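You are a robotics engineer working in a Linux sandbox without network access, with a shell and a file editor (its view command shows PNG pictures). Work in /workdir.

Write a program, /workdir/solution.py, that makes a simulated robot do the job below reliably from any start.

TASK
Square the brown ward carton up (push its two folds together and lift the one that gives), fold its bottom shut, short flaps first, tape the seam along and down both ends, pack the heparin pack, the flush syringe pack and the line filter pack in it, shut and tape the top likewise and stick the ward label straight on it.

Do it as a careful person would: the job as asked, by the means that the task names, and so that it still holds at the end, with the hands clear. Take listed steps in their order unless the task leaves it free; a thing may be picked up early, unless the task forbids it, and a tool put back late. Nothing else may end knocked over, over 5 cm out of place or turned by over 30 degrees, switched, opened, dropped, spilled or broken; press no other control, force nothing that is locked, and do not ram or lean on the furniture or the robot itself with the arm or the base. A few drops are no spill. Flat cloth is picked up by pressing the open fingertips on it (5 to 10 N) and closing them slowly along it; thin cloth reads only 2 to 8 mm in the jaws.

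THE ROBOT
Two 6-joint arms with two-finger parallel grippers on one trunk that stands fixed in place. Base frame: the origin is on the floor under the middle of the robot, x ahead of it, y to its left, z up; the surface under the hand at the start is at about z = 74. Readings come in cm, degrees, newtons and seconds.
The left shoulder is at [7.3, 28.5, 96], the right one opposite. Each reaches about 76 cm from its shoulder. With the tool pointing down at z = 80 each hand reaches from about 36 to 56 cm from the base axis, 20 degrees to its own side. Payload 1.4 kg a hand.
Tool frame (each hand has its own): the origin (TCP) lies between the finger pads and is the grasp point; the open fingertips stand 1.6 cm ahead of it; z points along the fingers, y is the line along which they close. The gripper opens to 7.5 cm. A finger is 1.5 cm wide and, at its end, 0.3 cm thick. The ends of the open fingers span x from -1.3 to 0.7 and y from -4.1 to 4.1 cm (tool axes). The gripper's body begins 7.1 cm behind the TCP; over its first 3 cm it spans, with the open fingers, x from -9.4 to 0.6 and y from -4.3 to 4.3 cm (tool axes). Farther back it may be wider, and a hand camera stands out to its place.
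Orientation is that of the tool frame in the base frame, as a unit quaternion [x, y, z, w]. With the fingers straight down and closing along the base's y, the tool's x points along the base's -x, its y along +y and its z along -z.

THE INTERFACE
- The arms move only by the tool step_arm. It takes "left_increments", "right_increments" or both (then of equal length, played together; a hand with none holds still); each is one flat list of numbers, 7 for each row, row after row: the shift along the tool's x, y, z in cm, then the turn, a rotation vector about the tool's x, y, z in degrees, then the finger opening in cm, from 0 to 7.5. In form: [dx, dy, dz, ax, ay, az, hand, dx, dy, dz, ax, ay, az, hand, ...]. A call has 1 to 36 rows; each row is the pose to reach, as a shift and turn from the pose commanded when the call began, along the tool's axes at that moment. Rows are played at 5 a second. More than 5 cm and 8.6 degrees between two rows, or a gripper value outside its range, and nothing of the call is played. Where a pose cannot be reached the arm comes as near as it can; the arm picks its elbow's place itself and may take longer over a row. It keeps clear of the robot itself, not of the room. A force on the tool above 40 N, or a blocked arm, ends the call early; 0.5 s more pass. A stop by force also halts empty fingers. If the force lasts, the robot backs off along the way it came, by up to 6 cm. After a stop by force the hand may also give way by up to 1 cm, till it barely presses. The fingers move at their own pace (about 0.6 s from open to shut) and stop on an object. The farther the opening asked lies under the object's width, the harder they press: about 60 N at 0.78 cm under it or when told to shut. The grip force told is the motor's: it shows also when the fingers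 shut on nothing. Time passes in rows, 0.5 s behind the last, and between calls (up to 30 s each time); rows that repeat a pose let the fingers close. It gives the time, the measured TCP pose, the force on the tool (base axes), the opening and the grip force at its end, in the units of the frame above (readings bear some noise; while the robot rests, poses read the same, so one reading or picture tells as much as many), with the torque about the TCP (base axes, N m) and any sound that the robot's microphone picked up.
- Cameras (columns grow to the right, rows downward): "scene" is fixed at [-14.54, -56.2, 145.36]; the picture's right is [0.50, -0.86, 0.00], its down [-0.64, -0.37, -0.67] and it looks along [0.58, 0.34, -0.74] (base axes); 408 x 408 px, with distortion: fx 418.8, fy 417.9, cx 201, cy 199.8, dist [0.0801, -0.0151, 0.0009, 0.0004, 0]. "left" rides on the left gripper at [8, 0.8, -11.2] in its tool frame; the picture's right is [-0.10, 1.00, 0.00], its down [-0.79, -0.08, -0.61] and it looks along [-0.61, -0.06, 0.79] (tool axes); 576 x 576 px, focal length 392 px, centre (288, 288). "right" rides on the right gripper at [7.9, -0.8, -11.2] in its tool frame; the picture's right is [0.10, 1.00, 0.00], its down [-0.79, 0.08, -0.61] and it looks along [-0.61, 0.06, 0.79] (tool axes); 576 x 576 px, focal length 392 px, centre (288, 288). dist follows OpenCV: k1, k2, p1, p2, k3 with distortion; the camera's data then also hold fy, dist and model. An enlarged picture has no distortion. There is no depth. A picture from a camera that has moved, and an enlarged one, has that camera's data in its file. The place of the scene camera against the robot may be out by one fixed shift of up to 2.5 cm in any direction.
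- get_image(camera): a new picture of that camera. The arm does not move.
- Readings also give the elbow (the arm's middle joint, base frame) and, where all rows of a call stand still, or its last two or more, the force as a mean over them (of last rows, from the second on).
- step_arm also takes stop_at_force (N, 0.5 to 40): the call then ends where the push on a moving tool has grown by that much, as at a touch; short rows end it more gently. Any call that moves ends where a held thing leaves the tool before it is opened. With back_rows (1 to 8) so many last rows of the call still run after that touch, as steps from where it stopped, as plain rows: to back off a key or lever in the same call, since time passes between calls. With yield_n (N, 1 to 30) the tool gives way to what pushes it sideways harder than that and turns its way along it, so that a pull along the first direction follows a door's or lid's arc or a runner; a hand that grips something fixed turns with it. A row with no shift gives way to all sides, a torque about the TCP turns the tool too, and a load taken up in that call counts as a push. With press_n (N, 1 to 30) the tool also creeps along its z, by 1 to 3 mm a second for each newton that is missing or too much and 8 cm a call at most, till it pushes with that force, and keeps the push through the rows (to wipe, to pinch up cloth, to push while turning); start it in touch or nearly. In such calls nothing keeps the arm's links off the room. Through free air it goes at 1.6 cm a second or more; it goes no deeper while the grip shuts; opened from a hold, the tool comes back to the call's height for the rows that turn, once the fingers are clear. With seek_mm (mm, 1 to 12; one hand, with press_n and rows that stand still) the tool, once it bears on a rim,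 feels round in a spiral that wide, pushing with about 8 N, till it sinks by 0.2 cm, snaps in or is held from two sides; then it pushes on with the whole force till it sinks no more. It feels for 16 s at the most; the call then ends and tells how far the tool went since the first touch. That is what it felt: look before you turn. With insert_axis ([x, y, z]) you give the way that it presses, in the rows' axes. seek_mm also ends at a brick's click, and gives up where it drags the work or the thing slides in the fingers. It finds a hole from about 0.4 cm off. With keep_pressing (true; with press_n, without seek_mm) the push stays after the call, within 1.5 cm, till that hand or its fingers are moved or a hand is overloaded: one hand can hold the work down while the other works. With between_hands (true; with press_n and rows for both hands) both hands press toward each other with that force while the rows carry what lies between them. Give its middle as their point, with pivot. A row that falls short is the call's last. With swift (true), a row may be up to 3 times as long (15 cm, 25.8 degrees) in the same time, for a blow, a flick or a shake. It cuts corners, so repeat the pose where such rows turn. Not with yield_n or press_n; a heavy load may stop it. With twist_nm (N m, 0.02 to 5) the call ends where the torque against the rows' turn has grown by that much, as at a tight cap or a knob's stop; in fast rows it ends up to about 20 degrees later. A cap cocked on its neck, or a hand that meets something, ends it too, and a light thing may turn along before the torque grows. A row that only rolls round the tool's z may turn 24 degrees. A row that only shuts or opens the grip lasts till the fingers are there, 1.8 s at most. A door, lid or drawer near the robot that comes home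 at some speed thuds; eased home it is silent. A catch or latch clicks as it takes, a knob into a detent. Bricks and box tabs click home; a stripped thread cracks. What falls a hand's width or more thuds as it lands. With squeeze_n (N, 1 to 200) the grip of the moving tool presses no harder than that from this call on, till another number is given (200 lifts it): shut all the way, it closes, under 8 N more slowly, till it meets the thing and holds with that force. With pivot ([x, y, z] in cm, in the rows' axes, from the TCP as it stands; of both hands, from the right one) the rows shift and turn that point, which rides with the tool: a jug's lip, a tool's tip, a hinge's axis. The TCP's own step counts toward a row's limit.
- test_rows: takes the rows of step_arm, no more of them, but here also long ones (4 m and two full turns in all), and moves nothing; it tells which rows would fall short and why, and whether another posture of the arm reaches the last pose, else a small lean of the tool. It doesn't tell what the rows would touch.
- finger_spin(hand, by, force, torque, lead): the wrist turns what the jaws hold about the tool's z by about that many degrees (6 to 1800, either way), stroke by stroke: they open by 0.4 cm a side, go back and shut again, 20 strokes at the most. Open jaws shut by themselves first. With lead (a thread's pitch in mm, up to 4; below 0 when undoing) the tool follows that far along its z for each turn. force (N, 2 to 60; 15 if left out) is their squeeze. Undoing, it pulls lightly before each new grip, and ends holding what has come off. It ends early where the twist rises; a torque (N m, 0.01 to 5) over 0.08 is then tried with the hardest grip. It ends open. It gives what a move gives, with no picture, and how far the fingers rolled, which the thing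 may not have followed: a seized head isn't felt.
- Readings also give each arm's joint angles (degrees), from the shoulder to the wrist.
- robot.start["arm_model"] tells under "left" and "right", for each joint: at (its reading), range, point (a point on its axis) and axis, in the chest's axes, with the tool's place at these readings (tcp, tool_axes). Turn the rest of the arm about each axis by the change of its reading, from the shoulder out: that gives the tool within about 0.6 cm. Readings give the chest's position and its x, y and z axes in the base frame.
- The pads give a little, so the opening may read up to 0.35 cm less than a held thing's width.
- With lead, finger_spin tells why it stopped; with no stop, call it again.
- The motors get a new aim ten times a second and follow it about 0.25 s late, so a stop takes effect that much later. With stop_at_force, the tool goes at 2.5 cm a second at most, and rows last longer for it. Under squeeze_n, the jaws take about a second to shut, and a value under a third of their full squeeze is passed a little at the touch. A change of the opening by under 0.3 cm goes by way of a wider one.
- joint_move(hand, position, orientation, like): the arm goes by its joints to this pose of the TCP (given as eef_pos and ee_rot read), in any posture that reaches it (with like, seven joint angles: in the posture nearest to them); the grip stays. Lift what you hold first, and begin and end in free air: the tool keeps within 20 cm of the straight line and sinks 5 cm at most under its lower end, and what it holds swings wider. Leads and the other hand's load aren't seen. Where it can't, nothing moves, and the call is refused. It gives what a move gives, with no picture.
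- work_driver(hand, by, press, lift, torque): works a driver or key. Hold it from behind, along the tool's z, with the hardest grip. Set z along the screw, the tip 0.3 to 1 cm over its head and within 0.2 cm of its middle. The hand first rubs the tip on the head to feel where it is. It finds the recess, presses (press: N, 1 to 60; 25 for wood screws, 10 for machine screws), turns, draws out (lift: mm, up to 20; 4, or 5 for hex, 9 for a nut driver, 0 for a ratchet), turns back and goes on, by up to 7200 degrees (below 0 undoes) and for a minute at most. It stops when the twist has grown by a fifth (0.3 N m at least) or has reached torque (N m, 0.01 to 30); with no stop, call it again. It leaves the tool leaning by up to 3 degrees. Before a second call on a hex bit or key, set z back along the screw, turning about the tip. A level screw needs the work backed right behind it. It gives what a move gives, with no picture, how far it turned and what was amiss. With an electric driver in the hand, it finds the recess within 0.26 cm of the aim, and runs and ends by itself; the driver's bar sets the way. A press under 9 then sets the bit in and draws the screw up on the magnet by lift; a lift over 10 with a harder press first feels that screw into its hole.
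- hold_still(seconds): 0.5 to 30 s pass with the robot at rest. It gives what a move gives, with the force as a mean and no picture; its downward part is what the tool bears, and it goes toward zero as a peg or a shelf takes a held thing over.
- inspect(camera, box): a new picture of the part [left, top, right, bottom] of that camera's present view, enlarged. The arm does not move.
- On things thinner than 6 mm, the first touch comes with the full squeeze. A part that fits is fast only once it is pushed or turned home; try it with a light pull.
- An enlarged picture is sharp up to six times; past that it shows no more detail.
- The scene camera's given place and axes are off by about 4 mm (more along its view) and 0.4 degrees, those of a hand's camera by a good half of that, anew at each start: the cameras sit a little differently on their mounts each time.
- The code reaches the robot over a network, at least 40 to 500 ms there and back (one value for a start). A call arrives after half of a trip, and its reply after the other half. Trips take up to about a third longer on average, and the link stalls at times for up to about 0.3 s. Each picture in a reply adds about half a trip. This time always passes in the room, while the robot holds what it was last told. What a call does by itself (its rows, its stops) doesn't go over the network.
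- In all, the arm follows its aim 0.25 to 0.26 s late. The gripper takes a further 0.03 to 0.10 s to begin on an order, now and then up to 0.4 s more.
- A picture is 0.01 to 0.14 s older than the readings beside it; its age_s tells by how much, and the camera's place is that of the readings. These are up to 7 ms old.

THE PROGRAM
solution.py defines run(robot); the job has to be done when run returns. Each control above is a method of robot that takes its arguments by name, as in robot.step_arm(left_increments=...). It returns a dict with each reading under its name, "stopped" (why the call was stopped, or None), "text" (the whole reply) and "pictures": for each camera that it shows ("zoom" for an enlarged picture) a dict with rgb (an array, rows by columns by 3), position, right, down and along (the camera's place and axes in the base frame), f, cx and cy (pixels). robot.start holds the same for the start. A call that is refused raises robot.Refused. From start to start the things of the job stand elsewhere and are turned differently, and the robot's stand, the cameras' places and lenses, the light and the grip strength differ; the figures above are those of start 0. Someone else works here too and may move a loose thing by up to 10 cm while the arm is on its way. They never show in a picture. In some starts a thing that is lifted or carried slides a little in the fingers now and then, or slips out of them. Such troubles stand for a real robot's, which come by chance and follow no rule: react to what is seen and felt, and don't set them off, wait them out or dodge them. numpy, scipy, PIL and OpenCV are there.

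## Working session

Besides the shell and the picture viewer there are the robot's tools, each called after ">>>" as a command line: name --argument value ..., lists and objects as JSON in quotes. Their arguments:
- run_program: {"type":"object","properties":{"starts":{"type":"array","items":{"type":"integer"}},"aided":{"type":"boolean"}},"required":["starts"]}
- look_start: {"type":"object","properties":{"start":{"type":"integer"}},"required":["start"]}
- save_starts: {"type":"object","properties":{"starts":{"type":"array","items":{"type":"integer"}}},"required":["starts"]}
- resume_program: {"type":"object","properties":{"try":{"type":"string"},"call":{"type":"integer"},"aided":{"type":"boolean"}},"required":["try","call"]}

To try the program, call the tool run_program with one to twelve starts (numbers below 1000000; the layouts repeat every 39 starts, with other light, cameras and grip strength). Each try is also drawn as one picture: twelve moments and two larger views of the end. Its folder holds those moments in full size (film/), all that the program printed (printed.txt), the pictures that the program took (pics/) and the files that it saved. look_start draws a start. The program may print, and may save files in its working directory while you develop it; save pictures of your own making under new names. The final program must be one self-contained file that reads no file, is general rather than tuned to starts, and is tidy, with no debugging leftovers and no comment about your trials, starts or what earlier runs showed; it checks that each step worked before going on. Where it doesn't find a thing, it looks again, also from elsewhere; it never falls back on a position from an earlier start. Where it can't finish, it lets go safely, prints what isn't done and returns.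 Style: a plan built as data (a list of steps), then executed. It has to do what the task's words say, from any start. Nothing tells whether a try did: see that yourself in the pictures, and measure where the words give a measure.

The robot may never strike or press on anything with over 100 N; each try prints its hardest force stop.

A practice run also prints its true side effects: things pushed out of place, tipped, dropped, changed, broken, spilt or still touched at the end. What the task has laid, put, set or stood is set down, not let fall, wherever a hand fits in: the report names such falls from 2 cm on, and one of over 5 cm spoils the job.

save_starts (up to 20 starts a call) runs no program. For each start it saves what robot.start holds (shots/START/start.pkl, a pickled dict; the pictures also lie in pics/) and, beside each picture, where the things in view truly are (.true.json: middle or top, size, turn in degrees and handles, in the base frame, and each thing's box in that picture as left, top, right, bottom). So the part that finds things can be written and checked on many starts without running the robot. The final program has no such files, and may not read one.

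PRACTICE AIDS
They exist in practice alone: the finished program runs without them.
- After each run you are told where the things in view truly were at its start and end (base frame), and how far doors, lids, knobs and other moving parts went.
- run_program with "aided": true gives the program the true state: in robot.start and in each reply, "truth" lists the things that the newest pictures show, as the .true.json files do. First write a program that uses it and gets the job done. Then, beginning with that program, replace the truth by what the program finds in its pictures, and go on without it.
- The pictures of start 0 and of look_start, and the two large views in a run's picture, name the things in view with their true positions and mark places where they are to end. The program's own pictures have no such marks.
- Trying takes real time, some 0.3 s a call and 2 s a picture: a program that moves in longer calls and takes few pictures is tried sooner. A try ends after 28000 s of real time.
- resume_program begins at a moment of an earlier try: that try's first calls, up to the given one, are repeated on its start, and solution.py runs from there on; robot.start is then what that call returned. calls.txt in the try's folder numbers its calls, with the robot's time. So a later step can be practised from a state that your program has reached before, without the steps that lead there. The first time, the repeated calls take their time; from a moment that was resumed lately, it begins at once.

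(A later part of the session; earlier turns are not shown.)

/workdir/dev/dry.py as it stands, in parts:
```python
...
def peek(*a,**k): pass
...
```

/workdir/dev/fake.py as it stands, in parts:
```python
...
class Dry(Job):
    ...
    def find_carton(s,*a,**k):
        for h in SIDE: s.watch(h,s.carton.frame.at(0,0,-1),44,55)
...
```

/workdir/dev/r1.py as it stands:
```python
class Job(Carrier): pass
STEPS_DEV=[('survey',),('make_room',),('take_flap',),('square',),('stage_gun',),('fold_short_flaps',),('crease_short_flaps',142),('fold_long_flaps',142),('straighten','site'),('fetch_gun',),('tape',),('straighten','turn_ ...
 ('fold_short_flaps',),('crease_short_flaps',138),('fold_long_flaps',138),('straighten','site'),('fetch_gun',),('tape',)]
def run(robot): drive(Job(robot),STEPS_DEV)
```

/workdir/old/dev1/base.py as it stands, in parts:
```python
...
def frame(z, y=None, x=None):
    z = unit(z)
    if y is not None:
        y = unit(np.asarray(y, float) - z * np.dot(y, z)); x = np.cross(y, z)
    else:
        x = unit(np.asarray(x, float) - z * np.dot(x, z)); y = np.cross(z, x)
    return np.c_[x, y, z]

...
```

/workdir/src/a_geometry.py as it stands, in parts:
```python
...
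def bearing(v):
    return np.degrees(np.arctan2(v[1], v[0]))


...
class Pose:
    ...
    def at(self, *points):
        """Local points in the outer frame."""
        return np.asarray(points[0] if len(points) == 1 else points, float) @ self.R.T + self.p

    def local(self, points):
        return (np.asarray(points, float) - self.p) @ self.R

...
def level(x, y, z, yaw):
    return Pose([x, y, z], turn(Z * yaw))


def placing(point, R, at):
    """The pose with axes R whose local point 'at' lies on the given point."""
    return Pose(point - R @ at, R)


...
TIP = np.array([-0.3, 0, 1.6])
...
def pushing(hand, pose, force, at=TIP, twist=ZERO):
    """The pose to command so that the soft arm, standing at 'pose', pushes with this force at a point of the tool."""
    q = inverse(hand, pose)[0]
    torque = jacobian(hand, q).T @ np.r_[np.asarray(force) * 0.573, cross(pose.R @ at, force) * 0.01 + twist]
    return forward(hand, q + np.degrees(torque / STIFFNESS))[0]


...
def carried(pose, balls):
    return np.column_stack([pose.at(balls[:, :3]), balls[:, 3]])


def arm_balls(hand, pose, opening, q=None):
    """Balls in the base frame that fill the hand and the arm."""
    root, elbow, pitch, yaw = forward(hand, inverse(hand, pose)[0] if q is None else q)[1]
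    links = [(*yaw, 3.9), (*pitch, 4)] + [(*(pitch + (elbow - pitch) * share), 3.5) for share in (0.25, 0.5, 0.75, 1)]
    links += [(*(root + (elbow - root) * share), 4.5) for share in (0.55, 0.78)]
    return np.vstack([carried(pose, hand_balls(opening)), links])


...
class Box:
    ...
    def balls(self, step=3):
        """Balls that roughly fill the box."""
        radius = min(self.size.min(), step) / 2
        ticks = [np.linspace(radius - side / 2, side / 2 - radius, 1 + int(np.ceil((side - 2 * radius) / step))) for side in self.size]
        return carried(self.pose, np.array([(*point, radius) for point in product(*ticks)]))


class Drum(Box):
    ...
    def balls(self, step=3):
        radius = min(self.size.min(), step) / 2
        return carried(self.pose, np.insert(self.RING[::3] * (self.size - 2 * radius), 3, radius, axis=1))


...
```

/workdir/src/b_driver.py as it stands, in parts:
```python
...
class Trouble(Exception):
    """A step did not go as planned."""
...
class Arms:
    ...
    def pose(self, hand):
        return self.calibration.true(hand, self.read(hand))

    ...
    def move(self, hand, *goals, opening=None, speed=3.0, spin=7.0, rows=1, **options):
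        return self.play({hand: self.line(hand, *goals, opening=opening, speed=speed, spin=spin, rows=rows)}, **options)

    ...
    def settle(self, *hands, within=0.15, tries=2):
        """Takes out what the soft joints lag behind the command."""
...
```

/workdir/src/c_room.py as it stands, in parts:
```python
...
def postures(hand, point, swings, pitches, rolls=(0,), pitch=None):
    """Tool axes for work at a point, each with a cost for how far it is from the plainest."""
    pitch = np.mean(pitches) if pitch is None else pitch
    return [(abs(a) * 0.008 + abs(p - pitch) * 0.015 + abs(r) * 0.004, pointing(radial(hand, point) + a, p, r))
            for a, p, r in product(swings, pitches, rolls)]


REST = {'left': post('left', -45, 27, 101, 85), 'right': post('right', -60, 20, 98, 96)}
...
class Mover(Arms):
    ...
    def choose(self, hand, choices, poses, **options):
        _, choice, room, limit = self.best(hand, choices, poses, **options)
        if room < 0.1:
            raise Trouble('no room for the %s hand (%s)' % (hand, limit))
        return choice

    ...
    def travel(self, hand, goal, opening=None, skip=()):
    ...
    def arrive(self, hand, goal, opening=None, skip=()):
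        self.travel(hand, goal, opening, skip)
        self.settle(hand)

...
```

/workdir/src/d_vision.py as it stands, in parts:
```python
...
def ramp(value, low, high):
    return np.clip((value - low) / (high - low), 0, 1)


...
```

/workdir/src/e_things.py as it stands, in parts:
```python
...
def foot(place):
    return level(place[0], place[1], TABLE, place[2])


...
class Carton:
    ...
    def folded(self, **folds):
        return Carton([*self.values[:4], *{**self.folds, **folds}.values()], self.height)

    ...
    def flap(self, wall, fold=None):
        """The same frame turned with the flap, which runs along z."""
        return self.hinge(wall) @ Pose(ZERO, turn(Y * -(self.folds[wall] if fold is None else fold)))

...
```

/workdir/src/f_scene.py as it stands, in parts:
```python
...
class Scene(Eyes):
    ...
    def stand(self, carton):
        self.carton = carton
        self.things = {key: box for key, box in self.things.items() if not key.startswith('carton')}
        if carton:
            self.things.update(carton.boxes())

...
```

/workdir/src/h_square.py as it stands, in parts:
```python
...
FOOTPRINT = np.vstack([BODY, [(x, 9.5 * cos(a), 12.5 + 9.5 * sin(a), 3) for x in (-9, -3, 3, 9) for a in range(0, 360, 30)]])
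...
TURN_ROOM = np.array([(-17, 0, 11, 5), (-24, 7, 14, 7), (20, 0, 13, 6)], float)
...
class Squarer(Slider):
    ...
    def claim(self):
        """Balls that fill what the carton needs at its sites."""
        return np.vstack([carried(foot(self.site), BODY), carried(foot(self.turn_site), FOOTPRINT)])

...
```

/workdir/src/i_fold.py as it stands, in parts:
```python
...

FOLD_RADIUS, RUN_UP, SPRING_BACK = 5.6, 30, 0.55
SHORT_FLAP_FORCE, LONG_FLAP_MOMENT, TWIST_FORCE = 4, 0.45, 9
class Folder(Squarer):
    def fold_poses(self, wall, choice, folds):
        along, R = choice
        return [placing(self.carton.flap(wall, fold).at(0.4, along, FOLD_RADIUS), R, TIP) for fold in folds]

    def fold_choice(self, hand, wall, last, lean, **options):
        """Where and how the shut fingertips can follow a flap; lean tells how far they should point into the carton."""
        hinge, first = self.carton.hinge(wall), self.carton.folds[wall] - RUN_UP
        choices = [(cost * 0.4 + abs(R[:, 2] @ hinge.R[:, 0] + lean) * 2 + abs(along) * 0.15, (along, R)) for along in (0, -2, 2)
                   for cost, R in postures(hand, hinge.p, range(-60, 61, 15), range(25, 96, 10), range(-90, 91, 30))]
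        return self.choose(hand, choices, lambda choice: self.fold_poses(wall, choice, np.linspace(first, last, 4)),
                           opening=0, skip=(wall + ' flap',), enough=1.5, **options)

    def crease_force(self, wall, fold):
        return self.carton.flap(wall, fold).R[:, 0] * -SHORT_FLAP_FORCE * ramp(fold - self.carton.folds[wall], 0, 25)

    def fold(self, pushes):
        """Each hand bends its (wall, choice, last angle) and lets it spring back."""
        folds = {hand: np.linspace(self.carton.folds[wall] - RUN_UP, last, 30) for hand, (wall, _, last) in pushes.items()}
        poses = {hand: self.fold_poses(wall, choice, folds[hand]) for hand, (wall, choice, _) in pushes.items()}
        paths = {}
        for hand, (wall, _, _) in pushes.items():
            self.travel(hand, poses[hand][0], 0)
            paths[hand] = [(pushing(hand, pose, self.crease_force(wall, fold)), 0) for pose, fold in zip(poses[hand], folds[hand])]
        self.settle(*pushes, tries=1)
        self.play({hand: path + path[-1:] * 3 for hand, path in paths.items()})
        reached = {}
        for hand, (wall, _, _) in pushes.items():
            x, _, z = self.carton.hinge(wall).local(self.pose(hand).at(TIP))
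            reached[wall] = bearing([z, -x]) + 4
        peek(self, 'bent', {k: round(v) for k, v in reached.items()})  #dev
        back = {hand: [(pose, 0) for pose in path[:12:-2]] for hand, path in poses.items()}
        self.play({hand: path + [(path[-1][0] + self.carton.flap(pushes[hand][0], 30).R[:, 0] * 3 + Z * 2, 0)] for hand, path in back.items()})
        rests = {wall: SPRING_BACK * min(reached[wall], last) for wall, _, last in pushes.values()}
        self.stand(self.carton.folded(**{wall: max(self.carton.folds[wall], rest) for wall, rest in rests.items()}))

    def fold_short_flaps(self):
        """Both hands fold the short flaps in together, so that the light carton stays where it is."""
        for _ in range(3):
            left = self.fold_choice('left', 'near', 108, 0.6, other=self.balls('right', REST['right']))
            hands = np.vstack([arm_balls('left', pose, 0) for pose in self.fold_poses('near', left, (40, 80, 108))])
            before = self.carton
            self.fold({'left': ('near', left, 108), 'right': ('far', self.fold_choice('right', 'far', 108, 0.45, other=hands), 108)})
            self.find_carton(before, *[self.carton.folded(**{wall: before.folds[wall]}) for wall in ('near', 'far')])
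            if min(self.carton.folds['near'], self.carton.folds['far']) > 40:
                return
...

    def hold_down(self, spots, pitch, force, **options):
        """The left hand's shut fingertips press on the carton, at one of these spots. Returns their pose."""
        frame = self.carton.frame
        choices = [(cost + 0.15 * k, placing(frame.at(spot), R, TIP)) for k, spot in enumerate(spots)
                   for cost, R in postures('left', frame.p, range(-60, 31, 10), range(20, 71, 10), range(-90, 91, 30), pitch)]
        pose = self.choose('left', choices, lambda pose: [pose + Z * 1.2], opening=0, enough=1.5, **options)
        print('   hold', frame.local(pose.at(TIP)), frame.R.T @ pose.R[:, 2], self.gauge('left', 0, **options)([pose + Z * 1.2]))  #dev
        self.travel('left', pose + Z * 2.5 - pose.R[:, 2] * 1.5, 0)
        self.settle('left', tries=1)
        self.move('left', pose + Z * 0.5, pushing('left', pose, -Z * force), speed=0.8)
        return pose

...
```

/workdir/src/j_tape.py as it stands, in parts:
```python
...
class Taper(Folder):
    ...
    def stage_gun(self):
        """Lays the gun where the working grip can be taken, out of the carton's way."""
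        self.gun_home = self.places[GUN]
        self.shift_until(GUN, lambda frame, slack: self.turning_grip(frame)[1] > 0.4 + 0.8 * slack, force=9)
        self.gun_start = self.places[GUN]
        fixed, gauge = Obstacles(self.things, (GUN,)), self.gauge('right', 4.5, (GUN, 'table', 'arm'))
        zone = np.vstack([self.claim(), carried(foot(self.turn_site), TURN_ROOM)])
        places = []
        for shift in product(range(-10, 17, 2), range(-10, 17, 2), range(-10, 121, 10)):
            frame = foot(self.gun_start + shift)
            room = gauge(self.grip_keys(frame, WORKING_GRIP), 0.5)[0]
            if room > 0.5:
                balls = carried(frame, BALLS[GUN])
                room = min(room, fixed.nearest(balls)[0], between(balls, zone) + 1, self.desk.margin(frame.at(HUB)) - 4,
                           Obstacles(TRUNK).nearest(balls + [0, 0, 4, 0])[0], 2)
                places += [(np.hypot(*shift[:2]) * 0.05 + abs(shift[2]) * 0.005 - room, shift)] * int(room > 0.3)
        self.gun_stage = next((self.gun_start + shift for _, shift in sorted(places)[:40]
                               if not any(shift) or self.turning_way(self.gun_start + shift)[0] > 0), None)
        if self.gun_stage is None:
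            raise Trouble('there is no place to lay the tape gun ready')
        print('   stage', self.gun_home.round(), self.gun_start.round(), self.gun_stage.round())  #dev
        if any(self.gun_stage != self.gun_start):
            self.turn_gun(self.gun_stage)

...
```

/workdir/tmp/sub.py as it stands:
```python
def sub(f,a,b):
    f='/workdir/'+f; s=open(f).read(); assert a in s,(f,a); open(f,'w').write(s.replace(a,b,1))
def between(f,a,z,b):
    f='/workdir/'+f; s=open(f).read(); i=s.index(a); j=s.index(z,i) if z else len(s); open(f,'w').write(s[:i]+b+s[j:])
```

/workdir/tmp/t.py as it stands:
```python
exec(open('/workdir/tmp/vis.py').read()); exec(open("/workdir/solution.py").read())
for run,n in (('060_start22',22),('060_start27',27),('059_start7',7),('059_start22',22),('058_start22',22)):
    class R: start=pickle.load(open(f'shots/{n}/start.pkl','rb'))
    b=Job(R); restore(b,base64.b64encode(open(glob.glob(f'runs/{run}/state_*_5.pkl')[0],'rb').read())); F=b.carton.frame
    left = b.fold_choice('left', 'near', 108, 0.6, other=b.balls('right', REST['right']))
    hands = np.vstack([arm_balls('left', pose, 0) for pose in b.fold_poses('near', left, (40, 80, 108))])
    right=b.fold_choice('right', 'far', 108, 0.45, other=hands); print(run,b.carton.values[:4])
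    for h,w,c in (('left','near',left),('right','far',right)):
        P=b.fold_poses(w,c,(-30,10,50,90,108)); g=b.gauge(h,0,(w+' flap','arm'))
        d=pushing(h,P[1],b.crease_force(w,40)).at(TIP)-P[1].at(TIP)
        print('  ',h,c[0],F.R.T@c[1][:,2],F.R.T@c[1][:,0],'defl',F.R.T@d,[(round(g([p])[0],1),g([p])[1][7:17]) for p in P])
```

```bash
cd /workdir && python3 tmp/t.py; grep -A14 "== 4" runs/060_start22/printed.txt | cut -c1-260;  grep -A14 "== 4" runs/060_start27/printed.txt | cut -c1-260; grep -A14 "== 4" runs/059_start7/printed.txt | cut -c1-260; grep -A8 "== 4" runs/059_start22/printed.txt | cut -c1-260
```

```text
060_start22 [ 42.83 -23.86 127.56  -5.44]
   left 0 [-0.57  0.04 -0.82] [ 0.82 -0.05 -0.57] defl [-0.69  0.07  0.13] [(np.float64(5.4), 'se'), (np.float64(4.4), 'se'), (np.float64(1.7), ''), (np.float64(1.8), ''), (np.float64(2.6), 'near wall')]
   right 0 [ 0.14 -0.4  -0.91] [ 0.22  0.91 -0.37] defl [ 1.17  0.38 -0.11] [(np.float64(1.2), ''), (np.float64(2.3), ''), (np.float64(4.1), ''), (np.float64(2.3), 'inner flap'), (np.float64(1.0), 'inner flap')]
060_start27 [ 40.69 -24.51 122.7   -6.92]
   left 0 [-0.57  0.   -0.82] [ 0.82 -0.   -0.57] defl [-0.68  0.12  0.13] [(np.float64(5.5), 'near wall'), (np.float64(4.6), 'se'), (np.float64(2.7), ''), (np.float64(2.4), 'inner flap'), (np.float64(2.2), 'inner flap')]
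   right -2 [ 0.1  -0.24 -0.97] [ 0.15  0.96 -0.22] defl [ 1.11  0.24 -0.06] [(np.float64(1.5), ''), (np.float64(1.9), ''), (np.float64(3.4), ''), (np.float64(2.3), 'outer flap'), (np.float64(1.6), 'outer flap')]
059_start7 [ 43.74 -22.02 135.37  -7.72]
   left 0 [-0.56  0.11 -0.82] [ 0.8  -0.16 -0.57] defl [-0.69  0.07  0.13] [(np.float64(5.5), 'near wall'), (np.float64(4.6), 'se'), (np.float64(2.9), ''), (np.float64(2.8), 'outer flap'), (np.float64(2.6), 'outer flap')]
   right 0 [-0.   -0.42 -0.91] [ 0.    0.91 -0.42] defl [ 1.39  0.39 -0.33] [(np.float64(3.3), ''), (np.float64(4.0), ''), (np.float64(4.5), 'outer flap'), (np.float64(2.0), 'inner flap'), (np.float64(0.8), 'inner flap')]
059_start22 [ 46.87 -22.91 131.26  -4.75]
   left 0 [-0.64 -0.31 -0.71] [-0.06  0.93 -0.35] defl [-0.26  0.17 -0.03] [(np.float64(5.5), 'near wall'), (np.float64(5.2), 'inner flap'), (np.float64(4.0), 'inner flap'), (np.float64(1.7), 'inner flap'), (np.float64(1.5), 'inner flap')]
   right 0 [ 0.01 -0.26 -0.97] [-0.89  0.45 -0.13] defl [ 1.38  0.41 -0.49] [(np.float64(1.4), ''), (np.float64(2.1), ''), (np.float64(3.8), ''), (np.float64(1.9), 'inner flap'), (np.float64(1.4), 'inner flap')]
058_start22 [ 46.1  -23.49 131.41  -6.3 ]
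   left 0 [-0.7   0.07 -0.71] [ 0.7  -0.07 -0.71] defl [-0.36  0.05  0.03] [(np.float64(5.5), 'near wall'), (np.float64(5.0), 'se'), (np.float64(4.1), 'se'), (np.float64(3.0), 'inner flap'), (np.float64(1.9), 'near wall')]
   right 0 [ 0.01 -0.42 -0.91] [-0.02  0.91 -0.42] defl [ 1.37  0.41 -0.34] [(np.float64(2.4), ''), (np.float64(3.4), ''), (np.float64(4.4), 'inner flap'), (np.float64(2.2), 'inner flap'), (np.float64(0.8), 'inner flap')]
== 4 stage_gun #82 23s 
TROUBLE 86 fold_short_flaps stopped in row 30 (left hand): the force on the tool passed its limit at 44 N (the readings are from after the stop); the commanded pose is now the measured one ['fold_short_flaps:1540', 'fold:1523', 'play:361']
== 4 stage_gun #81 18s 
#86 bent {'near': 89, 'far': 106} l[30.6, -17.2, 86.9] r[49.2, -29.2, 86.9] b[47.3, -24.7, 86.9] [32.5, -21.6, 86.9] -32.0 90 bbf=-22 btf=-2 fbf=-16 lbf=17 lw=19 rbf=20 rtf=1 rw=19
   carton [ 33.3  -7.8 127.9 -13.5  48.9  -0.   59.2  -0.3] 82 0.35 ('miss', array([  1.6,  -2.2, -14. ]), 'bbf=-10 fbf=-4 lw=68 rbf=7 rw=68')
   carton [ 29.9  -4.9 146.3  -7.9 -25.    0.3   1.6  -3.3] 51 0.28 ('miss', array([-1.8,  0.7,  4.4]), 'bbf=-10 fbf=-4 lw=68 rbf=7 rw=68')
   carton [ 34.5  -9.4 130.5 -14.  -25.   -2.   59.   -0.8] 73 0.31 ('miss', array([  2.8,  -3.8, -11.3]), 'bbf=-10 fbf=-4 lw=68 rbf=7 rw=68')
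   carton [ 29.7  -4.4 140.8  -5.8  48.9  -0.9   4.2  -5.7] 51 0.3 ('miss', array([-2. ,  1.2, -1. ]), 'bbf=-10 fbf=-4 lw=68 rbf=7 rw=68')
   carton [ 30.7  -5.9 130.3   0.5  48.9   5.1  59.3  -1.5] 112 0.29 ('miss', array([ -1. ,  -0.3, -11.6]), 'bbf=-10 fbf=-4 lw=68 rbf=7 rw=68')
   carton [ 29.7  -3.4 126.1 -10.5 -25.    0.5   9.5  -0.1] 124 0.43 ('miss', array([ -2. ,   2.2, -15.8]), 'bbf=-10 fbf=-4 lw=68 rbf=7 rw=68')
   carton [ 32.   -7.1 127.1 -10.1 -25.    3.4  58.5  -0.2] 94 0.2 ('miss', array([  0.3,  -1.5, -14.8]), 'bbf=-10 fbf=-4 lw=68 rbf=7 rw=68')
   carton [ 29.6  -3.4 126.2 -10.7  48.9   0.9   9.3  -0.3] 124 0.43 ('miss', array([ -2.1,   2.2, -15.6]), 'bbf=-10 fbf=-4 lw=68 rbf=7 rw=68')
   carton [ 25.4  -8.3 118.8  -7.   49.   -0.3  59.4  -0.4] 25 0.09 ('miss', array([ -6.3,  -2.7, -22.9]), 'bbf=-10 fbf=-4 lw=68 rbf=7 rw=68')
   carton [ 29.3  -4.4 141.   -4.5 -24.    1.    3.5  -7.6] 107 0.33 ('miss', array([-2.4,  1.2, -0.7]), 'bbf=-10 fbf=-4 lw=68 rbf=7 rw=68')
   carton [ 27.3  -7.8 113.7  -7.5 -25.8  -1.2  58.7  -2.4] 53 0.15 ('miss', array([ -4.4,  -2.3, -27.9]), 'bbf=-10 fbf=-4 lw=68 rbf=7 rw=68')
   carton [ 29.6  -4.5 144.3  -7.   47.9   0.4   4.2  -2.9] 100 0.29 ('miss', array([-2.1,  1.1,  2.6]), 'bbf=-10 fbf=-4 lw=68 rbf=7 rw=68')
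TROUBLE 99 fold_short_flaps the carton is not standing where it was ['fold_short_flaps:1541', 'find_carton:1167']
== 4 stage_gun #150 20s 
#155 bent {'near': 112, 'far': 88} l[33.6, -15.1, 86.9] r[50.8, -29.4, 86.9] b[47.3, -16.5, 86.9] [37.1, -28.0, 86.9] -40.0 90 bbf=-1 fbf=-10 lbf=115 lw=88 rbf=34 rtf=1 rw=88
   carton [ 38.5 -18.6 139.6  -6.3  59.1  -9.7  48.4  -3.4] 223 0.84 ('miss', array([0.2, 0.7, 1.3]), 'fbf=-10 lbf=60 lw=84 rbf=15 rw=84')
   carton [ 39.  -18.9 140.8  -5.3 -21.   -9.7   7.3  -3.3] 176 0.64 ('miss', array([0.8, 0.4, 2.5]), 'fbf=-10 lbf=60 lw=84 rbf=15 rw=84')
   carton [ 40.5 -20.1 143.6 -12.6 -14.9  -3.9  49.4   0.1] 151 0.53 ('miss', array([ 2.3, -0.7,  5.4]), 'fbf=-10 lbf=60 lw=84 rbf=15 rw=84')
   carton [ 38.5 -18.7 139.8  -6.2  58.9  -9.9  12.6  -2.8] 233 0.96 ('miss', array([0.3, 0.7, 1.5]), 'fbf=-10 lbf=60 lw=84 rbf=15 rw=84')
#165 bent {'near': 114, 'far': 112} l[29.2, -11.0, 86.9] r[45.6, -26.3, 86.9] b[42.9, -13.3, 86.9] [31.9, -24.0, 86.9] -43.0 90 bbf=-1 fbf=-10 lbf=118 lw=87 rbf=115 rtf=1 rw=87
   carton [ 37.6 -17.6 137.4  -2.6  61.7 -10.1  59.9  -4.9] 249 0.88 ('miss', array([0.4, 0.8, 0.6]), 'fbf=-10 lbf=65 lw=87 rbf=61 rw=87')
   carton [ 37.6 -17.6 137.4  -2.6  61.7 -10.1  12.3  -4.8] 209 0.81 ('miss', array([0.3, 0.9, 0.6]), 'fbf=-10 lbf=65 lw=87 rbf=61 rw=87')
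   carton [ 37.6 -17.6 137.4  -2.5  61.4 -10.1  60.   -4.8] 247 0.88 ('miss', array([0.4, 0.9, 0.6]), 'fbf=-10 lbf=65 lw=87 rbf=61 rw=87')
   carton [ 37.6 -17.6 137.4  -2.6  61.9 -10.1  12.2  -4.7] 209 0.81 ('miss', array([0.3, 0.8, 0.6]), 'fbf=-10 lbf=65 lw=87 rbf=61 rw=87')
== 5 fold_short_flaps #170 50s 
#175 bent {'far': 147} l[29.4, -11.8, 86.9] r[46.1, -26.7, 86.9] b[43.3, -13.9, 86.9] [32.3, -24.6, 86.9] -42.0 90 bbf=-1 btf=1 fbf=-10 lbf=65 lw=86 rbf=140 rtf=1 rw=86
#180 bent {'near': 148} l[27.9, -10.2, 86.9] r[44.3, -25.4, 86.9] b[41.5, -12.4, 86.9] [30.6, -23.2, 86.9] -43.0 90 bbf=-1 btf=1 fbf=-10 lbf=141 lw=87 rbf=76 rw=87
   carton [ 36.8 -17.3 137.5  -2.3  77.2  -9.9  78.2  -4.5] 250 0.92 ('miss', array([0.2, 0.7, 0.7]), 'fbf=-10 lbf=78 lw=87 rbf=61 rw=87')
== 4 stage_gun #82 19s 
#87 bent {'near': 113, 'far': 105} l[38.8, -14.5, 86.9] r[55.0, -29.9, 86.9] b[52.4, -16.8, 86.9] [41.4, -27.5, 86.9] -43.0 90 bbf=-2 btf=1 fbf=-2 lbf=116 lw=87 rbf=116 rtf=1 rw=87
   carton [ 46.3 -22.2 138.3  -2.5  59.1  -1.9  60.2   2.2] 241 0.85 ('miss', array([-0.4, -0.3,  2. ]), 'lbf=63 lw=87 rbf=63 rw=87')
   carton [ 46.4 -22.3 138.4  -2.4 -18.6  -1.5  -1.1   1.4] 181 0.69 ('miss', array([-0.3, -0.4,  2.2]), 'lbf=63 lw=87 rbf=63 rw=87')
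   carton [ 46.6 -22.4 138.7  -2.  -19.4  -2.1  60.6   1.9] 239 0.77 ('miss', array([-0.1, -0.4,  2.5]), 'lbf=63 lw=87 rbf=63 rw=87')
   carton [ 46.3 -22.3 136.   -2.5  60.1  -0.8  -0.7  -2.2] 177 0.85 ('miss', array([-0.4, -0.3, -0.2]), 'lbf=63 lw=87 rbf=63 rw=87')
== 5 fold_short_flaps #92 22s 
#96 bent {'far': 147} l[39.1, -14.4, 86.9] r[55.2, -30.0, 86.9] b[52.8, -17.0, 86.9] [41.5, -27.4, 86.9] -44.0 90 bbf=-1 btf=1 fbf=-1 lbf=62 lw=86 rbf=142 rw=86
#101 bent {'near': 149} l[36.9, -12.1, 86.9] r[52.3, -28.3, 86.9] b[50.4, -15.2, 86.9] [38.8, -25.2, 86.9] -47.0 90 bbf=-1 fbf=-1 lbf=136 lw=87 rbf=79 rw=87
```

```bash
cd /workdir && cat > tmp/e1.py <<'EOF'
from sub import *
between('src/i_fold.py','    def fold_choice','    def hold_down','''    def fold_choice(self, hand, wall, last, lean, **options):
        """Where and how the shut fingertips can follow a flap; lean tells how far they should point into the carton."""
        hinge, first = self.carton.hinge(wall), self.carton.folds[wall] - RUN_UP
        choices = [(cost * 0.4 + abs(R[:, 2] @ hinge.R[:, 0] + lean) * 2 + abs(along) * 0.4, (along, R)) for along in (0, -2, 2)
                   for cost, R in postures(hand, hinge.p, range(-60, 61, 15), range(25, 96, 10), range(-90, 91, 30))]
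        return self.choose(hand, choices, lambda choice: self.fold_poses(wall, choice, np.linspace(first, last, 4)),
                           opening=0, skip=(wall + ' flap',), enough=2, **options)

    def bend(self, hand, wall, choice, last):
        """Bends a short flap in and keeps it there. Returns the way back."""
        rest = self.carton.folds[wall]
        folds = np.linspace(rest - RUN_UP, last, 26)
        poses = self.fold_poses(wall, choice, folds)
        self.travel(hand, poses[0], 0)
        self.settle(hand, tries=1)
        path = [pushing(hand, pose, self.carton.flap(wall, fold).R[:, 0] * -SHORT_FLAP_FORCE * ramp(fold - rest, 0, 60)) for pose, fold in zip(poses, folds)]
        if rest < 20:  #dev
            for k in (9, 13, 17): self.move(hand, *path[k - 4 if k > 9 else 0:k]); peek(self, 'at', round(folds[k - 1]), self.carton.hinge(wall).local(self.pose(hand).at(TIP)))  #dev
            path = path[17:]  #dev
        self.move(hand, *path, path[-1], path[-1])
        x, _, z = self.carton.hinge(wall).local(self.pose(hand).at(TIP))
        peek(self, 'bent', wall, round(bearing([z, -x]) + 4), choice[0], self.carton.frame.R.T @ choice[1][:, 2])  #dev
        self.stand(self.carton.folded(**{wall: max(rest, SPRING_BACK * min(bearing([z, -x]) + 4, last))}))
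        return poses[:10:-2] + [poses[11] + (self.carton.flap(wall, 30).R[:, 0] * 3 + Z * 2)]

    def fold_short_flaps(self):
        """The left hand backs the light carton while the right one folds the far flap; that one holds it down for the near flap."""
        for _ in range(3):
            before, hinge = self.carton, self.carton.hinge('near')
            left = self.fold_choice('left', 'near', FIRST_FOLD, 0.6, other=self.balls('right', REST['right']))
            hands = np.vstack([arm_balls('left', pose, 0) for pose in self.fold_poses('near', left, (40, 80, FIRST_FOLD))])
            right = self.fold_choice('right', 'far', FIRST_FOLD, 0.45, other=hands)
            stop, out = placing(hinge.at(0.4, 0, -1.5), left[1], TIP), hinge.R[:, 0] * 3
            self.arrive('left', stop + out, 0)
            self.move('left', stop, speed=1)
            back = self.bend('right', 'far', right, FIRST_FOLD)
            self.move('left', stop + out)
            self.move('left', *self.bend('left', 'near', left, FIRST_FOLD))
            self.move('right', *back)
            self.find_carton(before, *[self.carton.folded(**{wall: before.folds[wall]}) for wall in ('near', 'far')])
            if min(self.carton.folds['near'], self.carton.folds['far']) > 40:
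                return
        raise Trouble('the short flaps do not fold')

    def crease_short_flaps(self, last):
        """Bends them down into the carton, so that they stay nearly level."""
        self.rest('left')
        for wall in ('far', 'near'):
            self.move('right', *self.bend('right', wall, self.fold_choice('right', wall, last, -0.15), last))
        self.find_carton()

''')
sub('src/i_fold.py','FOLD_RADIUS, RUN_UP, SPRING_BACK = 5.6, 30, 0.55','FOLD_RADIUS, RUN_UP, FIRST_FOLD, SPRING_BACK = 5.6, 30, 102, 0.55')
sub('src/h_square.py',"carried(foot(self.turn_site), FOOTPRINT)])","carried(foot(self.turn_site), np.vstack([FOOTPRINT, TURN_ROOM]))])")
sub('src/j_tape.py',"        zone = np.vstack([self.claim(), carried(foot(self.turn_site), TURN_ROOM)])\n        places = []","        zone, places = self.claim(), []")
EOF
PYTHONPATH=tmp python3 tmp/e1.py && dev/mk.sh dev/r1.py && timeout 550 python3 dev/dry.py 7 27 33 2 36
```

```text
7 [ 41. -24. 124.] 259 28s 3  tape:1807 r arm -1.6|tape:1807 r arm -1.8
27 [ 41. -24. 124.] 250 26s 0  tape:1807 r arm -1.6|tape:1807 r arm -1.8
33 [ 39.5 -21.  124. ] 153 17s 1 TROUBLE 153 turn_over no room for the left hand (heparin pack 0) ['turn_over:1879', 'carry:1850', 'choose:500'] roll:24 r arm -0.3|roll:24 r arm -0.4|tape:1807 r arm -1.1
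2 [ 41. -24. 124.] 257 26s 1  tape:1807 r arm -1.6|tape:1807 r arm -1.8
36 [ 41. -24. 124.] 258 28s 3  tape:1807 r arm -1.6|roll:24 r heparin pack 0 -0.6|roll:24 r heparin pack 0 -0.9|roll:24 r heparin pack 0 -0.5|roll:24 r heparin pack 0 -0.3|tape:1807 r heparin pack 0 -0.7, r arm -1.8
```

```bash
cd /workdir && ls runs | tail -5 && grep -n "def bend" solution.py && tail -3 solution.py | cut -c1-200
```

```text
058_start7
059_start22
059_start7
060_start22
060_start27
1511:    def bend(self, hand, wall, choice, last):
STEPS_DEV=[('survey',),('make_room',),('take_flap',),('square',),('stage_gun',),('fold_short_flaps',),('crease_short_flaps',142),('fold_long_flaps',142),('straighten','site'),('fetch_gun',),('tape',),
 ('fold_short_flaps',),('crease_short_flaps',138),('fold_long_flaps',138),('straighten','site'),('fetch_gun',),('tape',)]
def run(robot): drive(Job(robot),STEPS_DEV)
```

>>> run_program --starts '[22,27]' --aided true

```text
start 22: the program ran to its end; ended at 245 s after 126 calls; force stops 0; side effects: wc box back bottom is still touched; wc box right bottom is still touched; picture: runs/061_start22/film.png
truly, at the start (base frame, cm): brown ward carton middle [51.3, -27.7, 74.2], turned -133.0 degrees; heparin pack middle [60.4, -4.8, 76.1], turned -135.0 degrees; brown ward carton inside top [47.9, -24.5, 81.8], turned -133.0 degrees; flush syringe pack middle [67.6, -9.9, 75.8], turned -116.0 degrees; line filter pack middle [73.7, -28.7, 76.0], turned 63.0 degrees; ward label middle [79.2, -13.8, 81.5], turned -128.0 degrees; brown ward carton back bottom flap middle [34.4, -32.4, 75.1], turned to 0.0 degrees (shut 90.0, open 0.0); brown ward carton back wall middle [41.1, -38.7, 75.1], turned to 178.0 degrees (shut 90.0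, open 0.0); brown ward carton front bottom flap middle [44.6, -21.5, 74.2], turned to 0.0 degrees (shut 90.0, open 0.0); brown ward carton left bottom flap middle [47.3, -19.2, 74.8], turned to 0.0 degrees (shut 90.0, open 0.0); red tape gun middle [26.2, -54.9, 76.9], turned -41.0 degrees; brown ward carton back top flap middle [47.7, -44.9, 75.1], turned to 0.0 degrees (shut 90.0, open 0.0); brown ward carton left wall middle [53.7, -25.2, 74.8], turned to 2.0 degrees (shut 90.0, open 0.0); brown ward carton front top flap middle [58.0, -34.0, 74.2], turned to 0.0 degrees (shut 90.0, open 0.0); brown ward carton left top flap middle [60.1, -31.1, 74.8], turned to 0.0 degrees (shut 90.0, open 0.0)
truly, at the end (base frame, cm): brown ward carton middle [38.2, -27.4, 88.5], turned -21.0 degrees; heparin pack middle [60.4, -4.8, 76.1], turned -135.0 degrees; brown ward carton inside top [41.8, -20.7, 93.3], turned -21.0 degrees; flush syringe pack middle [67.6, -9.9, 75.8], turned -116.0 degrees; line filter pack middle [73.7, -28.7, 76.0], turned 63.0 degrees; ward label middle [79.2, -13.8, 81.5], turned -128.0 degrees; brown ward carton left bottom flap middle [33.6, -17.6, 98.7], turned to 15.8 degrees (shut 90.0, open 0.0); brown ward carton back wall middle [45.1, -13.7, 88.5], turned to 95.0 degrees (shut 90.0, open 0.0); brown ward carton left wall middle [31.4, -16.5, 90.4], turned to 85.0 degrees (shut 90.0, open 0.0); brown ward carton right bottom flap middle [50.5, -23.9, 94.4], turned to 49.1 degrees (shut 90.0, open 0.0); brown ward carton back bottom flap middle [46.5, -14.2, 97.5], turned to -2.2 degrees (shut 90.0, open 0.0); brown ward carton right wall middle [51.9, -24.6, 86.6], turned to 85.0 degrees (shut 90.0, open 0.0); brown ward carton back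 top flap middle [43.6, -13.2, 79.5], turned to 3.3 degrees (shut 90.0, open 0.0); brown ward carton front bottom flap middle [39.2, -29.1, 97.4], turned to -16.2 degrees (shut 90.0, open 0.0); brown ward carton front top flap middle [36.9, -26.7, 79.5], turned to 0.7 degrees (shut 90.0, open 0.0); brown ward carton right top flap middle [50.5, -23.9, 78.0], turned to 0.5 degrees (shut 90.0, open 0.0)
truly, parts that move: brown ward carton back bottom flap turns from 90 (shut) to 0 (open) degrees: 0 at the start, -8.4 to 0 on the way, -2.2 at the end; brown ward carton back wall turns from 90 (shut) to 0 (open) degrees: 178 at the start, 45 to 178 on the way, 95 at the end; brown ward carton front bottom flap turns from 90 (shut) to 0 (open) degrees: 0 at the start, -35.5 to 0 on the way, -16.2 at the end; brown ward carton left bottom flap turns from 90 (shut) to 0 (open) degrees: 0 at the start, -45.9 to 38.3 on the way, 15.8 at the end; brown ward carton back top flap turns from 90 (shut) to 0 (open) degrees: 0 at the start, -0.6 to 16.7 on the way, 3.3 at the end; brown ward carton left wall turns from 90 (shut) to 0 (open) degrees: 2 at the start, 2 to 135 on the way, 85 at the end; brown ward carton front top flap turns from 90 (shut) to 0 (open) degrees: 0 at the start, -5.6 to 3.6 on the way, 0.7 at the end; brown ward carton left top flap turns from 90 (shut) to 0 (open) degrees: 0 at the start, 0 to 2.6 on the way, 1.4 at the end
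rbf=8 rtf=1 rw=50
#99 at -4 [0.8  0.03 5.94] l[31.9, -15.3, 86.9] r[51.2, -26.5, 86.9] b[48.6, -18.0, 86.9] [34.5, -23.9, 86.9] -30.0 90 bbf=-3 btf=2 fbf=-2 ftf=-4 lbf=6 lw=52 rbf=8 rtf=1 rw=52
#101 at 21 [-1.11  0.57  5.71] l[31.8, -16.1, 86.9] r[51.4, -26.7, 86.9] b[48.8, -18.8, 86.9] [34.4, -24.0, 86.9] -28.0 90 bbf=-3 btf=1 fbf=-10 ftf=-5 lbf=17 lw=47 rbf=7 rtf=1 rw=47
#103 at 46 [-3.18  1.53  4.82] l[31.5, -16.8, 86.9] r[51.5, -26.7, 86.9] b[48.6, -19.2, 86.9] [34.3, -24.3, 86.9] -25.0 90 bbf=-3 btf=1 fbf=-26 ftf=-6 lbf=34 lw=44 rbf=7 rtf=1 rw=44
#105 bent near 69 0 [-0.71  0.04 -0.71] l[30.6, -21.6, 86.9] r[52.1, -27.4, 86.9] b[48.2, -21.3, 86.9] [34.4, -27.7, 86.9] -14.0 90 bbf=-8 fbf=-36 ftf=4 lbf=38 lw=38 rbf=12 rtf=1 rw=38
   carton [ 41.3 -22.2 159.3  -4.1  38.2  -6.7  49.3  -1.8] 144 0.53 ('miss', array([ 2.6, -1.8, -0.5]), 'fbf=-16 lbf=16 lw=63 rw=63')
   carton [ 39.7 -20.9 160.2 -23.8 -14.9 -15.8   1.6  -1.4] 224 0.76 ('miss', array([ 1. , -0.5,  0.4]), 'fbf=-16 lbf=16 lw=63 rw=63')
   carton [ 40.9 -21.3 159.4 -12.1 -22.3  -2.8  50.2   2.2] 155 0.47 ('miss', array([ 2.2, -1. , -0.5]), 'fbf=-16 lbf=16 lw=63 rw=63')
   carton [ 39.1 -20.7 160.  -25.1  37.8 -16.1   1.3  -1.4] 241 0.86 ('miss', array([ 0.4, -0.3,  0.1]), 'fbf=-16 lbf=16 lw=63 rw=63')
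#117 at 13 [1.57 2.54 5.82] l[33.9, -14.5, 96.4] r[51.3, -22.3, 84.8] b[46.4, -11.7, 90.7] [38.8, -25.1, 90.5] -24.0 87 bbf=-4 btf=4 fbf=-16 ftf=2 lbf=16 ltf=3 lw=85 rbf=60 rw=85
#119 at 34 [-5.08 -1.68  2.83] l[32.8, -14.0, 95.1] r[51.1, -22.5, 85.4] b[46.0, -11.7, 90.3] [37.8, -24.7, 90.2] -25.0 87 bbf=-2 btf=4 fbf=-17 lbf=16 ltf=1 lw=83 rbf=34 rw=83
#121 at 55 [-6.87 -2.68  1.65] l[32.6, -13.1, 94.3] r[50.8, -22.6, 85.7] b[46.2, -11.6, 90.0] [37.2, -24.1, 90.0] -27.0 87 bbf=-2 btf=4 fbf=-22 ftf=-1 lbf=16 ltf=1 lw=82 rbf=34 rw=82
#123 bent far 115 0 [-0.09 -0.02 -1.  ] l[31.4, -16.5, 90.4] r[51.9, -24.6, 86.6] b[45.1, -13.7, 88.5] [38.2, -27.4, 88.5] -22.0 89 bbf=-2 btf=3 fbf=-16 ftf=1 lbf=16 ltf=1 lw=85 rbf=49 rw=85
  ! 126 ['left hand out of reach, approached as far as the arm can: row 3 (row 3: the arm would meet the other arm; short by 0.3 cm and 0.0 degrees)']
  ! gap 5.1 36 20 [[9.4, 26.4, 0.0, 89.7, 65.8, 90.4, 109.7], [65.6, 33.8, 0.0, 63.2, 49.6, 100.6, 16.2]]
TROUBLE 126 fold_short_flaps left hand out of reach, approached as far as the arm can: row 3 (row 3: the arm would meet the other arm; short by 0.3 cm and 0.0 degrees) ['fold_short_flaps:1540', 'bend:1522', 'move:396', 'play:361']

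start 27: the program ran to its end; ended at 221 s after 126 calls; force stops 0; side effects: none; picture: runs/061_start27/film.png
truly, at the start (base frame, cm): brown ward carton middle [48.2, -28.9, 74.2], turned -142.0 degrees; heparin pack middle [48.9, -6.4, 76.1], turned -54.0 degrees; brown ward carton inside top [45.3, -25.2, 81.8], turned -142.0 degrees; flush syringe pack middle [58.8, -11.5, 75.8], turned -139.0 degrees; line filter pack middle [62.5, -18.8, 76.0], turned -136.0 degrees; ward label middle [77.5, -25.9, 81.5], turned -135.0 degrees; brown ward carton back bottom flap middle [30.7, -30.9, 75.1], turned to 0.0 degrees (shut 90.0, open 0.0); brown ward carton back wall middle [36.3, -38.1, 75.1], turned to 178.0 degrees (shut 90.0, open 0.0); brown ward carton back top flap middle [41.9, -45.3, 75.1], turned to 0.0 degrees (shut 90.0, open 0.0); brown ward carton front bottom flap middle [42.6, -21.7, 74.2], turned to 0.0 degrees (shut 90.0, open 0.0); brown ward carton left bottom flap middle [45.6, -19.9, 74.8], turned to 0.0 degrees (shut 90.0, open 0.0); brown ward carton left wall middle [51.0, -26.8, 74.8], turned to 2.0 degrees (shut 90.0, open 0.0); brown ward carton front top flap middle [53.8, -36.1, 74.2], turned to 0.0 degrees (shut 90.0, open 0.0); brown ward carton left top flap middle [56.3, -33.7, 74.8], turned to 0.0 degrees (shut 90.0, open 0.0); red tape gun middle [22.2, -58.8, 76.9], turned -48.0 degrees; carton leaflet middle [62.5, -63.4, 87.3], turned -137.0 degrees
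truly, at the end (base frame, cm): brown ward carton middle [42.3, -35.7, 86.9], turned -3.0 degrees; heparin pack middle [48.9, -6.4, 76.1], turned -54.0 degrees; brown ward carton inside top [42.7, -28.1, 91.6], turned -3.0 degrees; flush syringe pack middle [58.8, -11.5, 75.8], turned -139.0 degrees; line filter pack middle [62.6, -17.4, 76.0], turned -139.0 degrees; ward label middle [77.5, -25.9, 81.5], turned -135.0 degrees; brown ward carton left bottom flap middle [35.8, -28.9, 95.6], turned to 0.7 degrees (shut 90.0, open 0.0); brown ward carton back bottom flap middle [51.6, -23.5, 96.0], turned to -1.1 degrees (shut 90.0, open 0.0); brown ward carton right bottom flap middle [58.0, -30.4, 95.6], turned to 1.3 degrees (shut 90.0, open 0.0); brown ward carton back wall middle [51.6, -23.6, 86.9], turned to 125.1 degrees (shut 90.0, open 0.0); brown ward carton right wall middle [58.1, -30.4, 86.9], turned to 54.9 degrees (shut 90.0, open 0.0); brown ward carton front bottom flap middle [42.3, -35.7, 96.0], turned to 0.8 degrees (shut 90.0, open 0.0); brown ward carton left wall middle [35.8, -28.9, 86.9], turned to 54.9 degrees (shut 90.0, open 0.0); brown ward carton right top flap middle [58.0, -30.4, 78.2], turned to 1.0 degrees (shut 90.0, open 0.0); brown ward carton back top flap middle [51.6, -23.6, 77.8], turned to 0.2 degrees (shut 90.0, open 0.0); brown ward carton front top flap middle [42.3, -35.7, 77.8], turned to 0.4 degrees (shut 90.0, open 0.0)
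truly, parts that move: brown ward carton back bottom flap turns from 90 (shut) to 0 (open) degrees: 0 at the start, -1.5 to 0 on the way, -1.1 at the end; brown ward carton back wall turns from 90 (shut) to 0 (open) degrees: 178 at the start, 45 to 178 on the way, 125.1 at the end; brown ward carton back top flap turns from 90 (shut) to 0 (open) degrees: 0 at the start, -1 to 0.7 on the way, 0.2 at the end; brown ward carton front bottom flap turns from 90 (shut) to 0 (open) degrees: 0 at the start, -7.2 to 0.8 on the way, 0.8 at the end; brown ward carton left bottom flap turns from 90 (shut) to 0 (open) degrees: 0 at the start, -46.2 to 10.3 on the way, 0.7 at the end; brown ward carton left wall turns from 90 (shut) to 0 (open) degrees: 2 at the start, 2 to 135 on the way, 54.9 at the end; brown ward carton front top flap turns from 90 (shut) to 0 (open) degrees: 0 at the start, -1.4 to 1.3 on the way, 0.4 at the end; brown ward carton left top flap turns from 90 (shut) to 0 (open) degrees: 0 at the start, -0.1 to 0 on the way, -0.1 at the end
82  4.93] l[37.1, -17.3, 86.9] r[55.2, -30.2, 87.4] b[53.6, -22.3, 87.1] [38.7, -25.3, 87.1] -35.0 91 bbf=-1 fbf=-5 lbf=9 lw=45 rbf=3 rtf=1 rw=45
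#94 at 54 [-3.69  1.01  3.67] l[36.7, -17.0, 86.9] r[55.6, -28.8, 86.9] b[53.7, -22.3, 86.9] [38.5, -23.6, 86.9] -31.0 90 bbf=-1 fbf=-7 ftf=-1 lbf=10 lw=35 rbf=1 rtf=1 rw=35
#96 bent far 100 0 [ 0.16 -0.39 -0.91] l[35.2, -17.9, 86.9] r[55.7, -26.4, 86.9] b[52.9, -21.1, 86.9] [37.9, -23.3, 86.9] -22.0 90 bbf=-2 fbf=-3 lbf=5 lw=28 rbf=3 rtf=1 rw=28
#101 at -5 [ 0.26 -0.12  6.2 ] l[34.9, -16.6, 86.9] r[55.3, -25.5, 86.9] b[52.5, -19.3, 86.9] [37.7, -22.8, 86.9] -23.0 90 bbf=-1 btf=1 fbf=-1 lbf=1 lw=35 rbf=3 rtf=1 rw=35
#103 at 20 [-2.13 -0.2   5.93] l[33.9, -18.4, 86.9] r[55.1, -24.9, 86.9] b[51.7, -19.3, 86.9] [37.3, -24.0, 86.9] -16.0 90 bbf=-1 btf=1 fbf=-1 lbf=3 lw=33 rbf=2 rtf=1 rw=33
#105 at 46 [-4.16 -0.06  4.76] l[33.7, -20.3, 86.9] r[55.3, -25.3, 86.9] b[51.9, -21.0, 86.9] [37.1, -24.6, 86.9] -12.0 90 bbf=-1 fbf=-1 lbf=3 lw=25 rbf=2 rtf=1 rw=25
#107 bent near 106 0 [-0.57 -0.   -0.82] l[33.2, -23.7, 86.9] r[55.3, -24.9, 86.9] b[51.5, -22.1, 86.9] [37.0, -26.5, 86.9] -2.0 90 bbf=-1 btf=-1 fbf=-1 lbf=2 lw=17 rbf=1 rtf=1 rw=17
   carton [ 42.1 -28.7 170.   -6.6  56.6   6.5  55.    0.9] 132 0.49 ('miss', array([-4.3,  0.5, -5.1]), 'lw=54 rw=54')
   carton [ 43.7 -29.6 171.7 -18.5 -24.2   4.7  -0.8   3.7] 159 0.57 ('miss', array([-2.7, -0.3, -3.4]), 'lw=54 rw=54')
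   carton [ 45.  -29.5 174.8 -32.9 -23.8   3.5  55.   -0.8] 215 0.81 ('miss', array([-1.4, -0.2, -0.3]), 'lw=54 rw=54')
   carton [ 43.4 -28.5 167.6 -21.9  55.7  -0.6  -1.9  -1.3] 141 0.56 ('miss', array([-3. ,  0.8, -7.5]), 'lw=54 rw=54')
#120 bent far 105 -2 [-0.18 -0.38 -0.91] l[35.6, -28.7, 86.9] r[57.9, -30.4, 86.9] b[51.5, -23.5, 86.9] [42.0, -35.5, 86.9] -4.0 90 bbf=-1 fbf=1 lbf=1 lw=55 rbf=1 rtf=1 rw=55
#125 at -4 [ 0.53 -0.04  6.28] l[35.6, -28.7, 86.9] r[57.9, -30.4, 86.9] b[51.5, -23.5, 86.9] [42.0, -35.5, 86.9] -4.0 90 bbf=-1 fbf=1 lbf=1 lw=55 rbf=1 rtf=1 rw=55
  ! 126 ['left hand out of reach, approached as far as the arm can: row 2 (row 2: the arm would meet the other arm; short by 0.7 cm and 0.0 degrees)']
  ! gap 2.8 37 22 [[-2.3, 30.9, 0.0, 77.0, 55.8, 70.1, -57.3], [68.9, 41.7, 0.0, 63.6, 12.4, 93.7, -58.3]]
TROUBLE 126 fold_short_flaps left hand out of reach, approached as far as the arm can: row 2 (row 2: the arm would meet the other arm; short by 0.7 cm and 0.0 degrees) ['fold_short_flaps:1540', 'bend:1520', 'move:396', 'play:361']
```

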